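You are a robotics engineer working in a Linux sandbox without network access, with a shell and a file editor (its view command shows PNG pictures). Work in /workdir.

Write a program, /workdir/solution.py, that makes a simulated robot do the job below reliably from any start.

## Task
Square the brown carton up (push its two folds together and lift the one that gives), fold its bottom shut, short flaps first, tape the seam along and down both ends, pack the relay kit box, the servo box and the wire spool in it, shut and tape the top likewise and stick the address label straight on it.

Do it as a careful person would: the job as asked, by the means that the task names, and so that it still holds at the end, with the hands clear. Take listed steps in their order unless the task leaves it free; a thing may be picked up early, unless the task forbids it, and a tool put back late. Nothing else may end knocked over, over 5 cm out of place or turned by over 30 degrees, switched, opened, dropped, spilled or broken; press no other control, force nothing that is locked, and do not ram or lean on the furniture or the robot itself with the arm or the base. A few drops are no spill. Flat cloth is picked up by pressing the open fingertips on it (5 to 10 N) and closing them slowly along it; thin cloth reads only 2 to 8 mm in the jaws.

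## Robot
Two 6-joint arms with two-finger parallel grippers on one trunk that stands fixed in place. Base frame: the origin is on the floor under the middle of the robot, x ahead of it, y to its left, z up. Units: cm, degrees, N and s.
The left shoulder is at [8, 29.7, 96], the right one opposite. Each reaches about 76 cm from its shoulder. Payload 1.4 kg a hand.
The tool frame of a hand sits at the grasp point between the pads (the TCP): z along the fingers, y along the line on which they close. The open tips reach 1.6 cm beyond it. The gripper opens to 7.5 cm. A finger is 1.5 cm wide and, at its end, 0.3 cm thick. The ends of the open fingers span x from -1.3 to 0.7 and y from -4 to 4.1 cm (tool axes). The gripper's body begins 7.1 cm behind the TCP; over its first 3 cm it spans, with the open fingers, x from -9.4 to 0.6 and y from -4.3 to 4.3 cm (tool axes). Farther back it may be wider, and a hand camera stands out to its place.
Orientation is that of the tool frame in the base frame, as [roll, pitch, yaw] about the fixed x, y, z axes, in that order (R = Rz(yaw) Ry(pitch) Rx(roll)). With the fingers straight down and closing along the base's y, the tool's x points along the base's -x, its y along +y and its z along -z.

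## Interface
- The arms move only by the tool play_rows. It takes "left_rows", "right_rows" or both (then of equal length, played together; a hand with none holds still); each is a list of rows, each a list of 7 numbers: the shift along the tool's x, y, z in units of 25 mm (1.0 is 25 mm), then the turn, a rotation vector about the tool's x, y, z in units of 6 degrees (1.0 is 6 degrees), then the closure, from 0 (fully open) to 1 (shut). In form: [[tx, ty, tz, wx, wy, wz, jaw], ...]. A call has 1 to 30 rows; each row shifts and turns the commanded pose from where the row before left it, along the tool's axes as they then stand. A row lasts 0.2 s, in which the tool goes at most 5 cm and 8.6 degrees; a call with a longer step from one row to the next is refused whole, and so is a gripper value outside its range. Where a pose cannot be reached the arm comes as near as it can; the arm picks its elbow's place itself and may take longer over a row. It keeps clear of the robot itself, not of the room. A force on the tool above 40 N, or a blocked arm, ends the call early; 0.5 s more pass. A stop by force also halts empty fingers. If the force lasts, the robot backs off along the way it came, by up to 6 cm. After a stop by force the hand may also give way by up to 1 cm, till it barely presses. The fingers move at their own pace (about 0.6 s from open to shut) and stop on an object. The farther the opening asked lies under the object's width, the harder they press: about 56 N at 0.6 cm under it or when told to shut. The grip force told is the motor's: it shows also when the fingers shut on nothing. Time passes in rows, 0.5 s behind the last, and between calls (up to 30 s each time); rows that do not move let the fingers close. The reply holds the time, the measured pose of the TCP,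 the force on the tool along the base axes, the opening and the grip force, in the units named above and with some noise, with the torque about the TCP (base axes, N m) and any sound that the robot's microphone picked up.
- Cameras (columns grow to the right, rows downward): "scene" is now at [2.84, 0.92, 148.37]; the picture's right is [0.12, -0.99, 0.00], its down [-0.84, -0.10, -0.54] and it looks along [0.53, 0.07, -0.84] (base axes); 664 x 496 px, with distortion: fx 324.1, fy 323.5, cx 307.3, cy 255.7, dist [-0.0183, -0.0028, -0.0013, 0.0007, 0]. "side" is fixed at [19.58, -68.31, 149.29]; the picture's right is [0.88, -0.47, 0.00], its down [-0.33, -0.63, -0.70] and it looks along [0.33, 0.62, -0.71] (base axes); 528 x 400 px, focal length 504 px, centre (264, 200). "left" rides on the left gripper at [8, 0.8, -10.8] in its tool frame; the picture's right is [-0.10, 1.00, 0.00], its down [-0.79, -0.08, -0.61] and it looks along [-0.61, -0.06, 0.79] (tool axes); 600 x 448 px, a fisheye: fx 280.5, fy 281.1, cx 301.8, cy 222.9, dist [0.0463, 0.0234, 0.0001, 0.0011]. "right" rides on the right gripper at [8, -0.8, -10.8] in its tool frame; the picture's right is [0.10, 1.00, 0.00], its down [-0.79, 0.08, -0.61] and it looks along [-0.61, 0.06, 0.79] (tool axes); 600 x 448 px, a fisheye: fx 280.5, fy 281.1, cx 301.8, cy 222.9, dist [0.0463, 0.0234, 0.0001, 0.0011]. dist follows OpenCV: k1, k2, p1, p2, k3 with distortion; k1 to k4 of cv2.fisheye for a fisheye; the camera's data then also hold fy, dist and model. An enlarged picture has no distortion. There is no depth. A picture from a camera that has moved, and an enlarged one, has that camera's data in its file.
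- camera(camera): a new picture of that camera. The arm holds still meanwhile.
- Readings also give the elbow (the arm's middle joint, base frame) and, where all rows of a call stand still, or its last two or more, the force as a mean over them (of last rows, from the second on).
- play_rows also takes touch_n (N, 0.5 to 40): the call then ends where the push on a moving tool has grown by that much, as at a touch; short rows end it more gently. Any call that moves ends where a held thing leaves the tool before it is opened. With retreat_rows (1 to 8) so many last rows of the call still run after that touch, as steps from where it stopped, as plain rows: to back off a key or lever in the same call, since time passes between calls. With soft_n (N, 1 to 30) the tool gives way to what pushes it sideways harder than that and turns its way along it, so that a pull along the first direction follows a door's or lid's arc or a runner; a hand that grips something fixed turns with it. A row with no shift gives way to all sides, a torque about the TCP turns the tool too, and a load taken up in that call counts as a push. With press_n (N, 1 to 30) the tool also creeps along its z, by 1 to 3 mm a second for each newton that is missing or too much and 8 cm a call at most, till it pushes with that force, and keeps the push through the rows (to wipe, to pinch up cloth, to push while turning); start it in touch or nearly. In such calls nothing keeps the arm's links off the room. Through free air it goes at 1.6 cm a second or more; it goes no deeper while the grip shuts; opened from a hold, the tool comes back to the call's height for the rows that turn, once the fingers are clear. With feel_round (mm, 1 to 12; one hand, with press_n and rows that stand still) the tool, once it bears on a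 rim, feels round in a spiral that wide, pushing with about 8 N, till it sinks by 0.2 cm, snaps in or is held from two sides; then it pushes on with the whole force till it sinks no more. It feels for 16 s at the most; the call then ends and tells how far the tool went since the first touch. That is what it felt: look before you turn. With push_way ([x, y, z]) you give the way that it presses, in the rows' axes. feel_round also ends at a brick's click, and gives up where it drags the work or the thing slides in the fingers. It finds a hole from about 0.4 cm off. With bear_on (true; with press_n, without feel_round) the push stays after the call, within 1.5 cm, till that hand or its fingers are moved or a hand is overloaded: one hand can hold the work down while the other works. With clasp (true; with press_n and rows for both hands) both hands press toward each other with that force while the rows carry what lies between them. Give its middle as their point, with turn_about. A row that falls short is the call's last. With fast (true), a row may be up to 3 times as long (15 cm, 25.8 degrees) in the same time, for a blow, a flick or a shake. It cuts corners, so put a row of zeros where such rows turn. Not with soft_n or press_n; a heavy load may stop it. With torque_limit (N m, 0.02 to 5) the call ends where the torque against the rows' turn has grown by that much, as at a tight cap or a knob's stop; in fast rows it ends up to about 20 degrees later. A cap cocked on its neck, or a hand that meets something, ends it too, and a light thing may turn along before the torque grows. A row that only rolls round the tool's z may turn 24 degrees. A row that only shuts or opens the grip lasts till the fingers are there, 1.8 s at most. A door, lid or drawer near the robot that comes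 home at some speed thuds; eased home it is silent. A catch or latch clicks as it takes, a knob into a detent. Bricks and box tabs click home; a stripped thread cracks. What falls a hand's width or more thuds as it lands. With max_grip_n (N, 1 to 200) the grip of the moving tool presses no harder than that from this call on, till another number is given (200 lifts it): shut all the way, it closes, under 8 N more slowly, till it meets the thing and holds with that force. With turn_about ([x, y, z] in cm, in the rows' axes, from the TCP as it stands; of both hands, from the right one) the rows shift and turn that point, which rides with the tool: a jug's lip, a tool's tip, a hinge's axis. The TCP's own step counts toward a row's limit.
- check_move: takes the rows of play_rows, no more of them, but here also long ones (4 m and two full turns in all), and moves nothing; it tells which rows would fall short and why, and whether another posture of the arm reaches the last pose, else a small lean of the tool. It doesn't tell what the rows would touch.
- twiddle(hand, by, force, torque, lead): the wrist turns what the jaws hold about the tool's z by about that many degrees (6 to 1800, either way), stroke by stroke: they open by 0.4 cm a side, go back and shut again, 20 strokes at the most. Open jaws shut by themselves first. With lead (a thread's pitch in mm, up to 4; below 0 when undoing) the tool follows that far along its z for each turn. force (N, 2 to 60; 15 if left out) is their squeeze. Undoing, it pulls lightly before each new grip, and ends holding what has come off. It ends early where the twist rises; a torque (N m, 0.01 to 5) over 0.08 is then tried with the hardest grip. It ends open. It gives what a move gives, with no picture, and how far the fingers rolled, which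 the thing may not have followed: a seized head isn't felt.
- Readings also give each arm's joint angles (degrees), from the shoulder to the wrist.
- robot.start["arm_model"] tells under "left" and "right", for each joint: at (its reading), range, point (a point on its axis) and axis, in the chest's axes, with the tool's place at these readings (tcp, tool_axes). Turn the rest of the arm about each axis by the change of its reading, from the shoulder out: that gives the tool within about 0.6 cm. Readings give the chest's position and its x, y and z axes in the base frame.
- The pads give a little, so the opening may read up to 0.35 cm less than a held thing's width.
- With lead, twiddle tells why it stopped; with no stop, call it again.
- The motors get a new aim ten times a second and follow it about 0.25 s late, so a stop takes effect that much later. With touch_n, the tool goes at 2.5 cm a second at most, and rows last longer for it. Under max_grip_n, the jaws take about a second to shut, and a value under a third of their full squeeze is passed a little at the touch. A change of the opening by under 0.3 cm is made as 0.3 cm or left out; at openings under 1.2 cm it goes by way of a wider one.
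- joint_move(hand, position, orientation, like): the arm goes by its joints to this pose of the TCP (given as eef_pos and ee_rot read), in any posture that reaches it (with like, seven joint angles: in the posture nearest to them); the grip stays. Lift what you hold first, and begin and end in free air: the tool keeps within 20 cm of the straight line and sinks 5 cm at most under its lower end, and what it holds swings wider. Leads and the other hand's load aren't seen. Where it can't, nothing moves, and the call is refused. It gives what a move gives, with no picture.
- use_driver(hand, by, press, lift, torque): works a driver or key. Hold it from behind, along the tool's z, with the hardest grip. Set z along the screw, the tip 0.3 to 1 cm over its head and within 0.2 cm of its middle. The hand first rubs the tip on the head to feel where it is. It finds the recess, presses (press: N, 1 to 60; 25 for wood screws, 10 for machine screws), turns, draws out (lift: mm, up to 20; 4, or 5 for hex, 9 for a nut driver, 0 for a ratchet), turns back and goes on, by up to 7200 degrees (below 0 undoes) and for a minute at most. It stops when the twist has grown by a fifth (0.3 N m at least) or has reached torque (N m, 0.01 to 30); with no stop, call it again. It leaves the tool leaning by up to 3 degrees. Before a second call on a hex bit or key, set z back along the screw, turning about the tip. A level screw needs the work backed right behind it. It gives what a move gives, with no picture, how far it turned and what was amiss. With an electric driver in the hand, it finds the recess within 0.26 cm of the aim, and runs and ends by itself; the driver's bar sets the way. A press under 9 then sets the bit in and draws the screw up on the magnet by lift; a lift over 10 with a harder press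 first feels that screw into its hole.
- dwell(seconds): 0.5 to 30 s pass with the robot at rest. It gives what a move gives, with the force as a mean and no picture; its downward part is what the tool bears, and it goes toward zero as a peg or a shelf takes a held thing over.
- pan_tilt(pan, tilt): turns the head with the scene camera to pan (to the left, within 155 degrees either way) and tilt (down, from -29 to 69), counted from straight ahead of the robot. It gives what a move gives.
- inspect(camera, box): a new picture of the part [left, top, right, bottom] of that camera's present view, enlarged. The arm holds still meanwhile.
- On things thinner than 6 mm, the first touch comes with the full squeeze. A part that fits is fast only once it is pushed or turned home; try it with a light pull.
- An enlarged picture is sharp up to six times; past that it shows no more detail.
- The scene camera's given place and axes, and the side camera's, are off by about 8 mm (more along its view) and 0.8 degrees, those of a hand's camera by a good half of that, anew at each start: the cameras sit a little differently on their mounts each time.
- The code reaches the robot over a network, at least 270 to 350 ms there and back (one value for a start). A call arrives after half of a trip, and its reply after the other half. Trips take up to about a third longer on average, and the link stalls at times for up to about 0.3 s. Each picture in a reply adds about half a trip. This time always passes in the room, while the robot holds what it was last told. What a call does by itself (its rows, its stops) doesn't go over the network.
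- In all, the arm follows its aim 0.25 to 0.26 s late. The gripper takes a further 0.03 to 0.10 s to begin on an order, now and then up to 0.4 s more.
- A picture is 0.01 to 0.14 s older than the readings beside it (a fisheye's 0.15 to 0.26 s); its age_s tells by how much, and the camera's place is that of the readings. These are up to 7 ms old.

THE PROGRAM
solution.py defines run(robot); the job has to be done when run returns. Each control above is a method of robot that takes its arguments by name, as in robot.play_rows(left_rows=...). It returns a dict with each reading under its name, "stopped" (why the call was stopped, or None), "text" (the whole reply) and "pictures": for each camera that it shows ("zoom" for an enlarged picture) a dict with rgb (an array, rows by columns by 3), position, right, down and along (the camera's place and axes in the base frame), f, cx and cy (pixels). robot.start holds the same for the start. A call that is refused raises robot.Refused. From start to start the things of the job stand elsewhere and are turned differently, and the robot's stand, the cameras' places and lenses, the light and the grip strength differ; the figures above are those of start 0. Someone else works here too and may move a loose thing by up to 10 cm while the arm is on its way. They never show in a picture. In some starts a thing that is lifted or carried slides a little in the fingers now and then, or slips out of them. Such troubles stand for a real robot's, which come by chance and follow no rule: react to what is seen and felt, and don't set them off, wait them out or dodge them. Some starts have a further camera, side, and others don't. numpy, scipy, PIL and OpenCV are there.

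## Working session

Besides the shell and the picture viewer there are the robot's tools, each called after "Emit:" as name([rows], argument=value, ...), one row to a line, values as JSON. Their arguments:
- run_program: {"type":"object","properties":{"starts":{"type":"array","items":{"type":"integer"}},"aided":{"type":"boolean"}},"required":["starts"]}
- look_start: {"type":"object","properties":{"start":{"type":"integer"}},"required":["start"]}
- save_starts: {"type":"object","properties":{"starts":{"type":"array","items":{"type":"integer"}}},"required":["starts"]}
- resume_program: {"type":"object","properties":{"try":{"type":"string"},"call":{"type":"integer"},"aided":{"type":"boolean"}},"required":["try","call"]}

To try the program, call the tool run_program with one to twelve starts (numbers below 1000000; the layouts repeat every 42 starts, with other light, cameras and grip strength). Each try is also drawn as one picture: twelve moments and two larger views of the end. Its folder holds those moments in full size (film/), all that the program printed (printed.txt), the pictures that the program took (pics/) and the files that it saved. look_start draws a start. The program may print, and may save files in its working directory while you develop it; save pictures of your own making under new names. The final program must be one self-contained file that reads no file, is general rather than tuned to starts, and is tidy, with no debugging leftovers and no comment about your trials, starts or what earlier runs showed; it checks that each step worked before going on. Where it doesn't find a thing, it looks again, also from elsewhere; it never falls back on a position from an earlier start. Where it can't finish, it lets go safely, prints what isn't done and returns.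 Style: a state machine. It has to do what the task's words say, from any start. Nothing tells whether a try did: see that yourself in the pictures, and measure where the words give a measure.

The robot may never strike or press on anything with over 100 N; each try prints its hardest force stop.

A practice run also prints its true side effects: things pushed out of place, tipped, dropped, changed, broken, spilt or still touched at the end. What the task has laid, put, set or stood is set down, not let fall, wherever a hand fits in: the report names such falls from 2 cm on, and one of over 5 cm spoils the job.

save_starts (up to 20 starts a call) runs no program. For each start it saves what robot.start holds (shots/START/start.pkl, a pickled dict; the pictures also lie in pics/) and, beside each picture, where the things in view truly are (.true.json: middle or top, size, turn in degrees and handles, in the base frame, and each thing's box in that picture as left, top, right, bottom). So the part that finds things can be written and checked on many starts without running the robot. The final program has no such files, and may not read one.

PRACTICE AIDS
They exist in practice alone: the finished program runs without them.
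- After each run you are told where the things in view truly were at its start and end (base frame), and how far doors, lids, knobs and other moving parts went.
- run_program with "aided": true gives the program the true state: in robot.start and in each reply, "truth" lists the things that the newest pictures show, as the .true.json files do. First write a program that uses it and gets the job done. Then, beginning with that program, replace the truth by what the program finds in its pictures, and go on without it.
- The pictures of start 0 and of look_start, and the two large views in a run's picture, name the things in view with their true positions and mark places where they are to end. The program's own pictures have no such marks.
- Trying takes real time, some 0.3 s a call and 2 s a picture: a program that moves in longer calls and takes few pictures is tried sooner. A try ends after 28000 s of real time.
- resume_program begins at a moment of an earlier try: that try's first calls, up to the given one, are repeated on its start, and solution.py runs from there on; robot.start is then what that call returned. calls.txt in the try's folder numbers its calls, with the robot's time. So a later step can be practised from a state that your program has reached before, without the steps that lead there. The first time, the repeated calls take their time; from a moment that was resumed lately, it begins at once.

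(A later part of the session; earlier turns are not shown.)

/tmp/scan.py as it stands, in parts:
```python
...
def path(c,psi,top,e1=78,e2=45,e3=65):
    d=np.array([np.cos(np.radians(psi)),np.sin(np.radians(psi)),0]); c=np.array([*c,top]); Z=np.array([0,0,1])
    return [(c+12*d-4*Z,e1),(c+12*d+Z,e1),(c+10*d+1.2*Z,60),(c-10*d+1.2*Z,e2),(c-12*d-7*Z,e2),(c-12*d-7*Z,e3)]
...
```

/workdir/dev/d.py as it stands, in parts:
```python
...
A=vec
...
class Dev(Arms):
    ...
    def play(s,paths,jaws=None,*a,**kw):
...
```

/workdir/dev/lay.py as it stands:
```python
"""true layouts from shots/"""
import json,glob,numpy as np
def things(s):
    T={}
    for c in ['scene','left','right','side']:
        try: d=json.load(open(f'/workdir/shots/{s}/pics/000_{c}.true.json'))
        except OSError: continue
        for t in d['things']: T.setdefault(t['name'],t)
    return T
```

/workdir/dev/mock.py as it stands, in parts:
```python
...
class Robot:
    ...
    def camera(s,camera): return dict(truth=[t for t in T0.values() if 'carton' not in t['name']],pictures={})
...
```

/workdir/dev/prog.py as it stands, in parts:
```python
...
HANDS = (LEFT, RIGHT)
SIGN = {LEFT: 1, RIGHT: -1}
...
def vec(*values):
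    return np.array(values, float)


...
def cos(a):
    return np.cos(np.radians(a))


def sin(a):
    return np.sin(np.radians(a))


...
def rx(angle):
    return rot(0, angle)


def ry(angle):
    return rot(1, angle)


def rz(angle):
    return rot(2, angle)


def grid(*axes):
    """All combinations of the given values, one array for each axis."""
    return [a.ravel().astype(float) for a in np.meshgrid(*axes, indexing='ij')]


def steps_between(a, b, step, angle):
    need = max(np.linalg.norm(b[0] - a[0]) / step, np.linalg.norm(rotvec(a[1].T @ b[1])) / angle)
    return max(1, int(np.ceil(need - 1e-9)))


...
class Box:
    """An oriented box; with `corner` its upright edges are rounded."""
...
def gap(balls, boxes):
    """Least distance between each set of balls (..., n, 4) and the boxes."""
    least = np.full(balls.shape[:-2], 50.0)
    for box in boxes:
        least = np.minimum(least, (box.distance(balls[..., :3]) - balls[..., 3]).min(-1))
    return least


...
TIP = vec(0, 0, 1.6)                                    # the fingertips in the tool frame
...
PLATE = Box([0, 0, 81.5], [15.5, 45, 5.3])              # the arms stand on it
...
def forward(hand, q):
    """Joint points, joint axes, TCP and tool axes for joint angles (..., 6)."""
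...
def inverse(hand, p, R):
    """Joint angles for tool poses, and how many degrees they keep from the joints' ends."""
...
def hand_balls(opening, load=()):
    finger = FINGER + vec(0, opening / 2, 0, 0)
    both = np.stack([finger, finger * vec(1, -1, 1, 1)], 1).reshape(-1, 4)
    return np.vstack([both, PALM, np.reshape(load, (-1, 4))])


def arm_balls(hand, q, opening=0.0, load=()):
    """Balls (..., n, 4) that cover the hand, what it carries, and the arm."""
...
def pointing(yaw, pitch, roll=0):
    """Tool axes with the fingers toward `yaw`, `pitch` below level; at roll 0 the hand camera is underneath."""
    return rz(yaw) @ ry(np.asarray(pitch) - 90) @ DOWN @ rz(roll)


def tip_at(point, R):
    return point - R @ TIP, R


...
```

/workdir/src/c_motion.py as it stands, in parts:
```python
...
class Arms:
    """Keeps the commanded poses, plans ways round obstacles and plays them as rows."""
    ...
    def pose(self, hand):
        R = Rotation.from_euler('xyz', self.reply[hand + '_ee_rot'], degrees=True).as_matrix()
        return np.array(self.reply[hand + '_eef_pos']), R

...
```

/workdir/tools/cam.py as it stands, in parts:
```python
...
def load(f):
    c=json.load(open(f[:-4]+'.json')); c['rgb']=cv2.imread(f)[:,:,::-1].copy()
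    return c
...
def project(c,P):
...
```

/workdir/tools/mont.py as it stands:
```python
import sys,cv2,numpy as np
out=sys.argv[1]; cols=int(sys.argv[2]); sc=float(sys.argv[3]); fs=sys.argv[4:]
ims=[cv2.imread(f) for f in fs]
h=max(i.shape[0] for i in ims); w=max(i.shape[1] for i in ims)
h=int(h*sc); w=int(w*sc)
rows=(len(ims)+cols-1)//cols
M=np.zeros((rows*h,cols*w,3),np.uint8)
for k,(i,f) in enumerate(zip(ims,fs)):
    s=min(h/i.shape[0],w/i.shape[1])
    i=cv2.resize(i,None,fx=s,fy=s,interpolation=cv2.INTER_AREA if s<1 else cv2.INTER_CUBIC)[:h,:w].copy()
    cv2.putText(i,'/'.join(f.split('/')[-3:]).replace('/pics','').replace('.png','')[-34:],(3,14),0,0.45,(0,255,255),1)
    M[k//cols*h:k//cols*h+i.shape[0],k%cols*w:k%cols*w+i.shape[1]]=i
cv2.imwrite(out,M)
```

```bash
cd /workdir && python3 - <<'E'
import sys; sys.path.insert(0,'dev')
from lay import *
T=things(11)
for n,t in T.items(): print({k:v for k,v in t.items() if k!='box'})
E
cat runs/028_start11/printed.txt | cut -c1-220 | head -40
```

```text
{'name': 'brown carton', 'centre': [44.5, -8.5, 74.2], 'size': [21.0, 10.1, 0.4], 'yaw': -90.0, 'tilt': 0, 'foot_top_z': [74.0, 74.3]}
{'name': 'relay kit box', 'centre': [50.6, 24.2, 75.5], 'size': [8.2, 5.2, 3.0], 'yaw': -28.0, 'tilt': 0, 'foot_top_z': [74.0, 77.0]}
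{'name': 'brown carton inside', 'top': [40.0, -8.5, 81.8], 'size': [19.8, 13.8], 'yaw': -90.0}
{'name': 'servo box', 'centre': [30.6, 17.1, 75.7], 'size': [6.4, 4.6, 3.4], 'yaw': 8.0, 'tilt': 0, 'foot_top_z': [74.0, 77.4]}
{'name': 'wire spool', 'centre': [39.3, 26.0, 75.6], 'size': [5.2, 5.2, 3.2], 'yaw': 77.0, 'tilt': 0, 'foot_top_z': [74.0, 77.2]}
{'name': 'address label', 'centre': [55.5, 12.5, 81.5], 'size': [7.6, 11.4, 0.0], 'yaw': -90.0, 'tilt': 0, 'foot_top_z': [81.4, 81.6]}
{'name': 'brown carton left bottom flap', 'centre': [36.0, -5.5, 74.8], 'handles': [[33.0, -7.9, 74.9]], 'moves': 'turns', 'axis': [0.0, -1.0, 0.03], 'pivot': [39.8, -5.5, 74.8], 'now': 0.0, 'shut_open': [90.0, 0.0]}
{'name': 'brown carton front bottom flap', 'centre': [35.6, -8.5, 74.2], 'handles': [[32.6, -5.1, 74.2]], 'moves': 'turns', 'axis': [0.0, 1.0, 0.0], 'pivot': [39.4, -8.5, 74.2], 'now': 0.0, 'shut_open': [90.0, 0.0]}
{'name': 'brown carton left wall', 'centre': [44.5, -5.5, 74.8], 'moves': 'turns', 'axis': [-1.0, 0.0, 0.0], 'pivot': [44.5, -13.0, 74.9], 'now': 2.0, 'shut_open': [90.0, 0.0]}
{'name': 'brown carton back bottom flap', 'centre': [35.6, -23.5, 75.1], 'handles': [[32.6, -26.9, 75.1]], 'moves': 'turns', 'axis': [0.0, -1.0, 0.0], 'pivot': [39.4, -23.5, 75.1], 'now': 0.0, 'shut_open': [90.0, 0.0]}
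{'name': 'brown carton right bottom flap', 'centre': [36.0, -26.5, 74.4], 'handles': [[33.0, -24.1, 74.4]], 'moves': 'turns', 'axis': [0.0, 1.0, -0.03], 'pivot': [39.8, -26.5, 74.4], 'now': -0.0, 'shut_open': [90.0, 0.0]}
{'name': 'brown carton back wall', 'centre': [44.5, -23.5, 75.1], 'moves': 'turns', 'axis': [-1.0, 0.0, 0.0], 'pivot': [44.5, -34.0, 74.9], 'now': 178.0, 'shut_open': [90.0, 0.0]}
{'name': 'brown carton left top flap', 'centre': [53.0, -5.5, 74.8], 'handles': [[56.0, -5.5, 74.8]], 'moves': 'turns', 'axis': [0.0, 1.0, -0.03], 'pivot': [49.2, -5.5, 74.8], 'now': 0.0, 'shut_open': [90.0, 0.0]}
{'name': 'brown carton right wall', 'centre': [44.5, -26.5, 74.4], 'moves': 'turns', 'axis': [-1.0, 0.0, 0.0], 'pivot': [44.5, -19.0, 74.3], 'now': 2.0, 'shut_open': [90.0, 0.0]}
{'name': 'brown carton front top flap', 'centre': [53.4, -8.5, 74.2], 'handles': [[56.4, -8.5, 74.2]], 'moves': 'turns', 'axis': [0.0, -1.0, 0.0], 'pivot': [49.6, -8.5, 74.2], 'now': 0.0, 'shut_open': [90.0, 0.0]}
{'name': 'label feeder', 'centre': [58.1, 12.5, 77.7], 'size': [12.0, 11.8, 7.5], 'yaw': -90.0, 'tilt': 0, 'foot_top_z': [74.0, 81.5]}
NO SAVED STATE
start lw:88 c [42.4 -8.2 81.9] ax [-0.96  0.27  0.  ] L 74 Lz 0.00
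12.148538827896118
3.3524887561798096
near lw:88 c [42.4 -8.2 81.9] ax [-0.96  0.27  0.  ] L 74 Lz 0.00
sq 21.35 lw:91 c [43.2 -8.  81.9] ax [-0.96  0.29  0.  ] L 73 Lz 0.00
sq l t=116 tip [46.33  1.94 81.65] err [ 1.29  1.16 -0.51] [ 2.7 -2.2  3.3] F [2.6, 12.3, 3.7] w 0.0
sq r t=116 tip [ 39.82 -18.39  81.31] err [-0.15 -1.1  -0.82] [-3.   1.5 -2.2] F [-6.3, -11.4, 4.7] w 0.0
lift 20.34 lw:120 c [ 43.4 -11.8  89. ] ax [-0.99  0.11  0.  ] L 84 Lz 0.02
lift l t=119 tip [44.57 -2.05 89.58] err [ 0.26  0.71 -0.89] [ 2.  -0.6  0.7] F [-0.5, 6.5, -5.2] w 0.0
lift r t=119 tip [ 42.67 -22.28  90.34] err [ 0.9  -0.98 -0.14] [-2.6 -1.3 -3.3] F [0.5, -3.7, -5.2] w 0.0
rot25 20.47 lw:118 c [ 43.2 -11.6  89.6] ax [-0.92  0.16  0.36] L 79 Lz 0.03
rot50 20.44 lw:119 c [ 43.  -11.5  89.8] ax [-0.7   0.14  0.7 ] L 77 Lz 0.02
rot75 20.23 lw:122 c [ 43.1 -11.6  90.1] ax [-0.35  0.08  0.93] L 75 Lz 0.01
down lw:125 c [ 43.6 -11.4  86.7] ax [0.   0.01 1.  ] L 71 Lz -0.01
down l t=129 tip [44.11 -2.14 86.38] err [-0.18  0.61 -0.08] [ 1.9 -0.3 -0.5] F [-1.2, 3.5, 2.7] w 0.0
down r t=129 tip [ 41.15 -21.46  86.63] err [-0.51 -0.23  0.15] [-1.1  0.3  1.8] F [-0.7, -4.4, 2.6] w 0.0
free lw:97 c [ 44.  -11.9  86.6] ax [0. 0. 1.] L 72 Lz 0.00
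free lw:97 c [ 44.  -11.9  86.6] ax [0. 0. 1.] L 72 Lz 0.00
```

```bash
cd /workdir && python3 tools/mont.py view/m.png 3 0.7 runs/005_start11/pics/00[6-9]_zoom.png runs/005_start11/pics/01[0-4]_zoom.png
```

```text
(no output)
```

View /workdir/view/m.png

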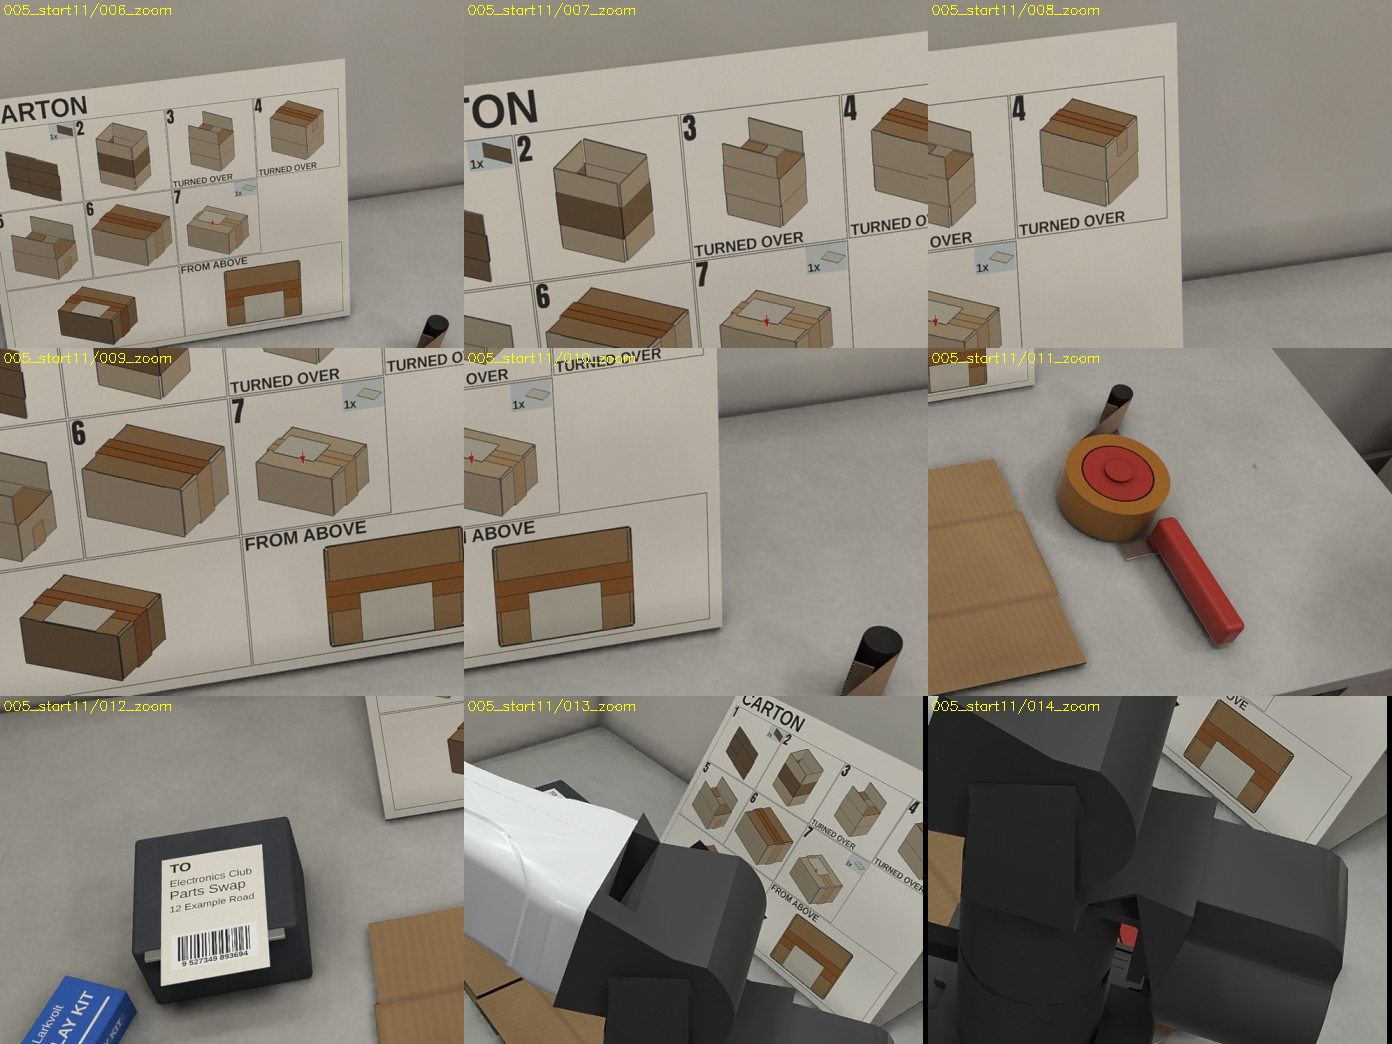

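```bash
cd /workdir
python3 tools/mont.py view/m.png 3 0.72 shots/{7,9,21,26,27,3,14,33,40}/pics/000_scene.png; grep -h "lw:" runs/036_start11/printed.txt runs/038_start11/printed.txt runs/046_start11/printed.txt | cut -c1-130 | awk 'NR%4==1' | head -20
```

```text
start lbf:81 lw:90 rbf:75 c [ 44.8 -12.   86.6] ax [0. 0. 1.] L 73 Lz 0.00
150 ftf:-3 lbf:136 lw:89 rbf:139 c [ 45.4 -12.   86.6] ax [0. 0. 1.] L 74 Lz 0.00
in btf:2 lbf:117 lw:88 rbf:82 c [ 45.2 -11.9  86.6] ax [0. 0. 1.] L 74 Lz 0.00
pinched lbf:87 lw:87 rbf:151 c [ 46.4 -11.   86.6] ax [0. 0. 1.] L 71 Lz 0.00
long down bbf:80 btf:-3 fbf:85 ftf:4 lbf:90 lw:87 rbf:92 c [ 46.8 -14.   86.6] ax [0. 0. 1.] L 137 Lz 0.00
down bbf:89 fbf:90 lbf:92 lw:90 rbf:92 c [ 46.6 -13.9  86.6] ax [0. 0. 1.] L 136 Lz 0.00
off bbf:90 fbf:90 lbf:90 lw:89 rbf:92 c [ 46.8 -13.8  86.6] ax [0. 0. 1.] L 137 Lz 0.00
cut42 bbf:90 fbf:90 lbf:90 lw:90 rbf:92 c [ 47.6 -14.   86.6] ax [0. 0. 1.] L 140 Lz 0.00
```

View /workdir/view/m.png

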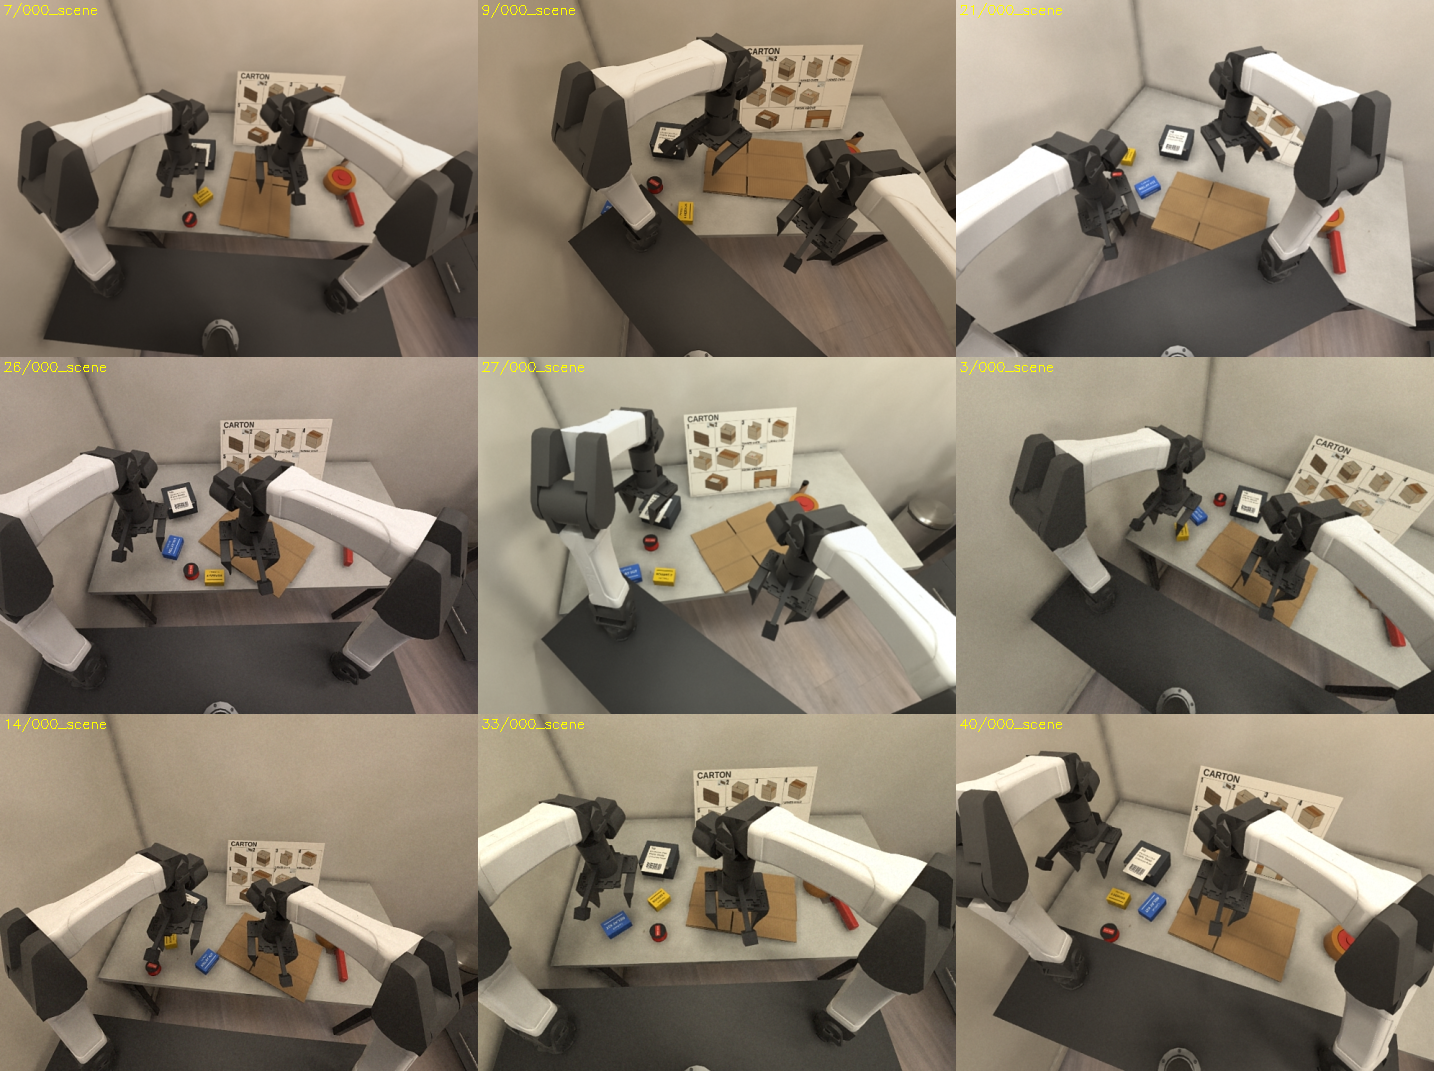

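```bash
cd /workdir && python3 - <<'E'
import sys; sys.path[:0]=['dev','tools']
from lay import *
import cam,cv2
for s in range(42):
    T=things(s); l=[t for n,t in T.items() if 'leaflet' in n]
    g=T.get('red tape gun'); f=T.get('label feeder'); c=T.get('brown carton')
    P=lambda t:(t['centre'][0],t['centre'][1],t['yaw']) if t else None
    print(s,'leaf',P(l[0]) if l else None,'feed',P(f),'gun',P(g),'c',P(c))
print(l[0])
E
```

```text
0 leaf None feed (59.5, 16.9, -90.0) gun None c (43.0, -1.1, -68.0)
1 leaf None feed (62.7, 17.9, -90.0) gun None c None
2 leaf None feed None gun None c None
3 leaf None feed None gun None c (45.5, 3.5, -97.0)
4 leaf None feed None gun None c (35.7, -1.9, -77.0)
5 leaf None feed None gun None c (46.3, -11.7, -82.0)
6 leaf None feed (53.5, 13.5, -74.0) gun (44.3, -43.6, -8.0) c (39.8, -11.9, -85.0)
7 leaf None feed (58.1, 12.5, -90.0) gun None c None
8 leaf None feed None gun None c None
9 leaf None feed (37.2, 54.7, -54.0) gun None c None
10 leaf None feed (59.2, 14.1, -99.0) gun None c (37.9, -4.9, -85.0)
11 leaf None feed (58.1, 12.5, -90.0) gun None c (44.5, -8.5, -90.0)
12 leaf None feed None gun None c (43.9, -11.0, -100.0)
13 leaf None feed None gun None c (39.5, -8.5, -90.0)
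14 leaf None feed None gun None c None
15 leaf None feed (43.5, 16.0, -81.0) gun None c (41.9, -6.5, -83.0)
16 leaf None feed (58.7, 16.1, -80.0) gun None c (41.7, -5.6, -81.0)
17 leaf None feed None gun None c (39.5, -1.7, -83.0)
18 leaf None feed (53.2, 14.6, -91.0) gun None c (31.5, -7.1, -93.0)
19 leaf None feed (61.6, 20.1, -114.0) gun (49.0, -37.7, 26.0) c (39.6, -1.4, -85.0)
20 leaf None feed (46.0, 16.4, -85.0) gun None c (34.6, -6.0, -74.0)
21 leaf (47.5, -68.1, -138.0) feed (62.3, -25.1, -125.0) gun (12.0, -59.2, -33.0) c None
22 leaf None feed None gun None c (41.1, -3.0, -82.0)
23 leaf None feed (53.1, 12.5, -90.0) gun None c (39.5, -8.5, -90.0)
24 leaf None feed None gun (54.0, -40.7, -2.0) c (46.8, -8.3, -90.0)
25 leaf None feed None gun None c (49.5, -3.5, -90.0)
26 leaf None feed (67.1, 14.9, -73.0) gun None c None
27 leaf None feed (44.9, 53.7, -72.0) gun None c (47.9, 23.5, -26.0)
28 leaf None feed (43.6, 19.9, -87.0) gun None c (34.4, -4.5, -69.0)
29 leaf None feed None gun None c None
30 leaf None feed (58.1, 12.5, -90.0) gun None c (48.8, -8.9, -97.0)
31 leaf None feed (68.5, 16.6, -86.0) gun None c (49.8, -7.1, -75.0)
32 leaf None feed None gun None c (40.5, -2.3, -82.0)
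33 leaf None feed (62.5, 11.9, -102.0) gun None c (47.8, -9.9, -102.0)
34 leaf None feed (63.1, 12.5, -90.0) gun None c None
35 leaf None feed None gun None c (38.6, -9.0, -89.0)
36 leaf None feed None gun None c None
37 leaf None feed (69.5, 10.0, -84.0) gun None c None
38 leaf None feed None gun None c None
39 leaf None feed (58.1, 12.5, -90.0) gun None c (44.5, -8.5, -90.0)
40 leaf None feed (47.9, 28.3, -101.0) gun None c (38.7, 2.3, -97.0)
41 leaf None feed None gun None c NoneTraceback (most recent call last):
  File "<stdin>", line 9, in <module>
IndexError: list index out of range
```

```bash
cd /workdir && cat > /tmp/pk.py <<'E'
import sys; sys.path.insert(0,'dev')
from prog import *
walls=[Box([k*10.67,0,83.1],[.17,7.8,9.1]) for k in (1,-1)]+[Box([0,k*7.67,83.1],[10.8,.17,9.1]) for k in (1,-1)]
B=hand_balls(6.0)
B=np.vstack([B,[(-4.4,0,-19.5,3.2)]])
for tz in (76.4,77.4):
  print('tip z',tz)
  S=np.arange(-6,6.1,1); W=np.arange(0,5.1,1)
  out=np.zeros((len(W),len(S))); arg={}
  g,a,b=grid(range(-40,41,5),range(-30,41,5),range(-15,16,5))
  R=rz(g)@ry(a)@rx(b)@np.diag([1.,-1,-1])   # camera toward +x
  L=np.einsum('nij,kj->nki',R,B[:,:3]-TIP)
  for i,w in enumerate(W):
    for j,s in enumerate(S):
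      P=np.concatenate([L+[s,w,tz],np.broadcast_to(B[:,3:],L.shape[:2]+(1,))],-1)
      # vertical entry: use footprint of all balls lower than the flap top
      r=gap(P,walls); k=r.argmax(); out[i,j]=r[k]; arg[i,j]=(g[k],a[k],b[k])
  print('   ',S); print(out.round(1))
  for i in (0,3,4): print(W[i],[tuple(int(v) for v in arg[i,j]) for j in range(3,13)])
E
python3 /tmp/pk.py
```

```text
tip z 76.4
    [-6. -5. -4. -3. -2. -1.  0.  1.  2.  3.  4.  5.  6.]
[[ 0.  -0.1 -0.3 -0.3 -0.2  0.   0.2  0.5  0.8  1.   0.8  0.6  0.4]
 [ 0.1 -0.2 -0.2 -0.2 -0.1  0.   0.2  0.5  0.7  1.   0.9  0.8  0.6]
 [ 0.1 -0.1 -0.2 -0.2 -0.1  0.   0.2  0.5  0.8  0.7  0.8  0.6  0.7]
 [ 0.   0.  -0.2 -0.2 -0.1  0.   0.2  0.5  0.8  0.9  0.6  0.8  0.5]
 [-0.2 -0.2 -0.2 -0.3 -0.2  0.   0.1  0.4  0.5  0.4  0.5  0.5  0.4]
 [-0.9 -0.8 -0.9 -0.9 -0.9 -0.5 -0.1 -0.1 -0.1 -0.2 -0.2 -0.2 -0.2]]
0.0 [(-25, 20, 0), (0, 5, 0), (-10, 5, 10), (-15, 0, 5), (-10, -5, 15), (-15, -10, 10), (-10, -15, 15), (-5, -20, 0), (-15, -20, 15), (-10, -25, 5)]
3.0 [(-20, 25, 15), (30, 5, 15), (10, 0, 15), (25, -5, 10), (20, -10, 10), (15, -15, 10), (15, -20, 10), (0, -20, 15), (20, -25, 5), (20, -30, 5)]
4.0 [(5, 10, 15), (25, 5, 15), (30, 0, 15), (35, -10, 15), (25, -15, 15), (30, -15, 10), (25, -20, 10), (30, -25, 5), (30, -25, 5), (25, -30, 5)]
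tip z 77.4
    [-6. -5. -4. -3. -2. -1.  0.  1.  2.  3.  4.  5.  6.]
[[ 0.  -0.1 -0.3 -0.3 -0.2  0.   0.2  0.5  0.8  1.   1.1  0.8  0.7]
 [ 0.1 -0.2 -0.2 -0.2 -0.1  0.   0.2  0.5  0.7  1.   1.1  0.9  0.9]
 [ 0.1 -0.1 -0.2 -0.2 -0.1  0.   0.2  0.5  0.8  1.   0.9  1.   0.8]
 [ 0.   0.  -0.2 -0.2 -0.1  0.   0.2  0.5  0.8  1.1  0.7  0.8  0.7]
 [-0.2 -0.2 -0.2 -0.3 -0.2  0.   0.1  0.4  0.5  0.5  0.5  0.5  0.5]
 [-0.9 -0.8 -0.9 -0.9 -0.9 -0.5 -0.1 -0.1 -0.1 -0.2 -0.2 -0.2 -0.2]]
0.0 [(-25, 20, 0), (0, 5, 0), (-10, 5, 10), (-15, 0, 5), (-10, -5, 15), (-15, -10, 10), (-10, -15, 15), (-5, -20, 10), (-15, -20, 15), (-10, -25, 10)]
3.0 [(-20, 25, 15), (30, 5, 15), (10, 0, 15), (25, -5, 10), (20, -10, 10), (10, -15, 15), (10, -20, 15), (0, -20, 15), (15, -25, 10), (20, -30, 5)]
4.0 [(5, 10, 15), (25, 5, 15), (30, 0, 15), (35, -10, 15), (25, -15, 15), (30, -20, 10), (30, -20, 10), (35, -20, 5), (30, -25, 5), (40, -30, -5)]
```

```bash
cd /workdir && cat > /tmp/pk.py <<'E'
import sys; sys.path.insert(0,'dev')
from prog import *
def panel(hinge,n,ang,half,ln=7.5):
    u=cos(ang)*Z-sin(ang)*n; w=np.cross(Z,n); return Box(hinge+u*ln/2,[half,ln/2,.17],np.c_[w,u,np.cross(w,u)])
B=hand_balls(6.0)
B=np.vstack([B,[(-4.4,0,-19.5,3.2)]])
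for sa,la in ((-40,0),(-55,0),(-40,-40)):
  walls=[Box([k*10.67,0,79.2],[.17,7.8,5]) for k in (1,-1)]+[Box([0,k*7.67,79.3],[10.8,.17,5.2]) for k in (1,-1)]
  walls+=[panel(vec(k*10.67,0,84.15),k*X,sa,7.4) for k in (1,-1)]+[panel(vec(0,k*7.67,84.5),k*Y,la,10.5) for k in (1,-1)]
  tz=76.6
  print('flaps',sa,la)
  S=np.arange(-6,6.1,1); W=np.array([0,2,3,3.7])
  out=np.zeros((len(W),len(S))); arg={}
  g,a,b=grid(range(-20,21,10),range(-30,41,5),range(-15,16,5))
  R=rz(g)@ry(a)@rx(b)@np.diag([1.,-1,-1])   # camera toward +x
  L=np.einsum('nij,kj->nki',R,B[8:,:3]-TIP)
  for i,w in enumerate(W):
    for j,s in enumerate(S):
      P=np.concatenate([L+[s,w,tz],np.broadcast_to(B[8:,3:],L.shape[:2]+(1,))],-1)
      r=gap(P,walls); k=r.argmax(); out[i,j]=r[k]; arg[i,j]=(g[k],a[k],b[k])
  print('   ',S); print(out.round(1))
  for i in (0,2): print(W[i],[tuple(int(v) for v in arg[i,j]) for j in range(2,12)])
E
python3 /tmp/pk.py; python3 tools/mont.py view/m.png 2 1 runs/005_start11/pics/01[34]_zoom.png $(ls runs/038_start11/pics/*zoom.png | head -2)
```

```text
flaps -40 0
    [-6. -5. -4. -3. -2. -1.  0.  1.  2.  3.  4.  5.  6.]
[[0.7 0.5 0.7 1.1 1.  1.1 1.7 1.8 1.8 1.8 1.8 1.8 1.8]
 [0.7 0.6 0.6 0.9 1.1 1.  1.4 1.7 1.7 1.7 1.7 1.7 1.7]
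 [0.3 0.3 0.4 0.6 0.6 0.8 0.8 0.9 1.  1.1 1.1 1.1 1.1]
 [0.1 0.1 0.  0.  0.1 0.2 0.4 0.7 0.9 0.9 0.9 0.9 0.9]]
0.0 [(-10, 20, 0), (0, 15, 0), (0, 10, 0), (0, 5, 0), (0, 5, 0), (0, 0, 0), (0, -5, 0), (0, -10, 0), (0, -15, 0), (0, -25, 0)]
3.0 [(20, 15, 15), (10, 10, 15), (10, 10, 15), (20, 5, 15), (10, 0, 15), (10, -5, 15), (10, -10, 15), (10, -15, 15), (10, -15, 15), (10, -15, 15)]
flaps -55 0
    [-6. -5. -4. -3. -2. -1.  0.  1.  2.  3.  4.  5.  6.]
[[0.9 0.7 0.7 1.1 1.  1.7 1.8 1.8 1.8 1.8 1.8 1.8 1.8]
 [0.7 0.6 0.7 1.  1.1 1.4 1.7 1.7 1.7 1.7 1.7 1.7 1.7]
 [0.4 0.3 0.4 0.6 0.6 0.8 0.8 0.9 1.  1.1 1.1 1.1 1.1]
 [0.1 0.1 0.  0.  0.1 0.2 0.4 0.7 0.9 0.9 0.9 0.9 0.9]]
0.0 [(-10, 20, 0), (0, 15, 0), (0, 10, 0), (0, 10, 0), (0, 5, 0), (0, 0, 0), (0, -5, 0), (0, -10, 0), (0, -15, 0), (0, -25, 0)]
3.0 [(20, 15, 15), (10, 10, 15), (10, 10, 15), (20, 5, 15), (10, 0, 15), (10, -5, 15), (10, -10, 15), (10, -15, 15), (10, -15, 15), (10, -15, 15)]
flaps -40 -40
    [-6. -5. -4. -3. -2. -1.  0.  1.  2.  3.  4.  5.  6.]
[[0.7 0.5 0.7 1.1 1.  1.1 1.7 1.8 1.8 1.8 1.8 1.8 1.8]
 [0.7 0.6 0.6 0.9 1.1 1.  1.4 1.7 1.7 1.7 1.7 1.7 1.7]
 [0.4 0.3 0.4 0.6 0.6 0.8 0.8 0.9 1.  1.2 1.3 1.4 1.4]
 [0.3 0.4 0.  0.  0.1 0.2 0.4 0.7 0.9 0.9 0.9 0.9 0.9]]
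0.0 [(-10, 20, 0), (0, 15, 0), (0, 10, 0), (0, 5, 0), (0, 5, 0), (0, 0, 0), (0, -5, 0), (0, -10, 0), (0, -15, 0), (0, -25, 0)]
3.0 [(20, 15, 15), (10, 10, 15), (10, 10, 15), (20, 5, 15), (10, 0, 15), (10, -5, 15), (10, -10, 15), (10, -20, 15), (10, -30, 15), (10, -30, 15)]ls: cannot access 'runs/038_start11/pics/*zoom.png': No such file or directory
```

```bash
cd /workdir
cat > solution.py <<'E'
import sys; sys.path.insert(0,'/workdir/dev')
from d import *
def run(robot):
    b=Arms(robot,lambda:[]); log=[]
    def keep(tag,r):
        log.append((tag,{h:b.pose(h) for h in HANDS},r.get('truth'),r['pictures']))
    def joints(Q,jaw=None):
        q0={h:inverse(h,*b.aim[h])[0] for h in Q}
        for n in range(4,90):
            P={h:list(zip(*forward(h,np.linspace(q0[h],Q[h],n+1))[2:])) for h in Q}
            if all(steps_between(u,v,4.5,8.2)==1 for h in Q for u,v in zip(P[h],P[h][1:])): break
        ok=b.play({h:P[h][1:] for h in Q},None if jaw is None else {h:jaw for h in Q})
        if not ok: print('stop',b.reply['stopped'],b.reply['text'][:200])
    print([k for k in robot.start if k not in('text','pictures','truth','arm_model')],robot.start['head pan, tilt'] if 'head pan, tilt' in robot.start else '')
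    HIGH=A(0,-10,60,35,90,0)
    joints({h:HIGH for h in HANDS})
    r=robot.camera(camera='scene'); keep('scene',r); pic=r['pictures']['scene']; Hh,W=pic['rgb'].shape[:2]
    keep('zoom',robot.inspect(camera='scene',box=[W//2-190,Hh//2-140,W//2+190,Hh//2+140]))
    def zoom(tag,P,rad):
        u=_c.project(pic,P); r=rad*pic['f']/np.linalg.norm(P-pic['position'])
        keep(tag,robot.inspect(camera='scene',box=[int(v) for v in [max(0,u[0]-r),max(0,u[1]-r*.75),min(W,u[0]+r),min(Hh,u[1]+r*.75)]]))
    import cam as _c
    for k,(x,y,z,yaw,pit,roll) in enumerate([(45,7,88,-35,30,0),(36,6,87,-50,45,0),(42,12,88,-25,85,0)]):
        joints({h:inverse(h,*tip_at(A(x,y*SIGN[h]-3,z),pointing(yaw*SIGN[h],pit,roll)))[0] for h in HANDS},1. if k<2 else 0.)
        b.play({h:[b.aim[h]]*3 for h in HANDS})
        zoom('tips%d'%k,A(x,-3,z),20)
        if k!=1:
            for h in HANDS: keep('%s%d'%(h,k),robot.camera(camera=h))
    pickle.dump(log,open('log.pkl','wb'))
    joints({h:HIGH for h in HANDS}); robot.pan_tilt(pan=150,tilt=-25)
E
python3 - <<'E'
import sys; sys.path.insert(0,'/workdir/dev')
from d import *
for h in HANDS:
    print(forward(h,A(0,-10,60,35,90,0))[2])
    for k,(x,y,z,yaw,pit,roll) in enumerate([(45,7,88,-35,30,0),(36,6,87,-50,45,0),(42,12,88,-25,85,0)]):
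        q,m=inverse(h,*tip_at(A(x,y*SIGN[h]-3,z),pointing(yaw*SIGN[h],pit,roll))); print(q,m,gap(arm_balls(h,q),[PLATE]),arm_balls(h,q)[:,2].min())
r=pickle.load(open('shots/3/start.pkl','rb')); print([k for k in r])
print(r['pictures']['scene'].keys())
E
```

```text
[ 42.65  30.   140.05]
[ 33.16  13.73 132.47 -26.18  88.4   -0.92] 42.53387826020105 10.02919522001283 87.00577136594008
[ 39.44   5.51 131.96  -1.98  82.56  -7.51] 43.04353085444055 8.894915129827426 86.85857864376267
[29.93 39.3  70.19 65.54 90.43  4.91] 22.4633802359632 8.986118122462123 88.16437664251929
[ 42.65 -30.   140.05]
[ 23.65   8.33 139.17 -27.01  80.19  -5.73] 35.8286770777452 10.12424975814394 87.00577136594008
[ 29.67  -1.65 139.09  -0.6   75.78 -14.68] 35.907855582618225 8.894915129827442 86.8585786437627
[22.78 32.77 80.76 61.47 89.81 -2.21] 26.531345179327467 9.339642102472759 88.16437664251929
['stopped', 'text', 'time_s', 'left_eef_pos', 'left_ee_rot', 'left_force', 'left_torque', 'left_grip_width', 'left_grip_force', 'left_joint angles', 'left_elbow', 'right_eef_pos', 'right_ee_rot', 'right_force', 'right_torque', 'right_grip_width', 'right_grip_force', 'right_joint angles', 'right_elbow', 'chest position', 'chest axes', 'head pan, tilt', 'pictures', 'arm_model']
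dict_keys(['position', 'right', 'down', 'along', 'f', 'cx', 'cy', 'fy', 'dist', 'model', 'age_s', 'rgb'])
```

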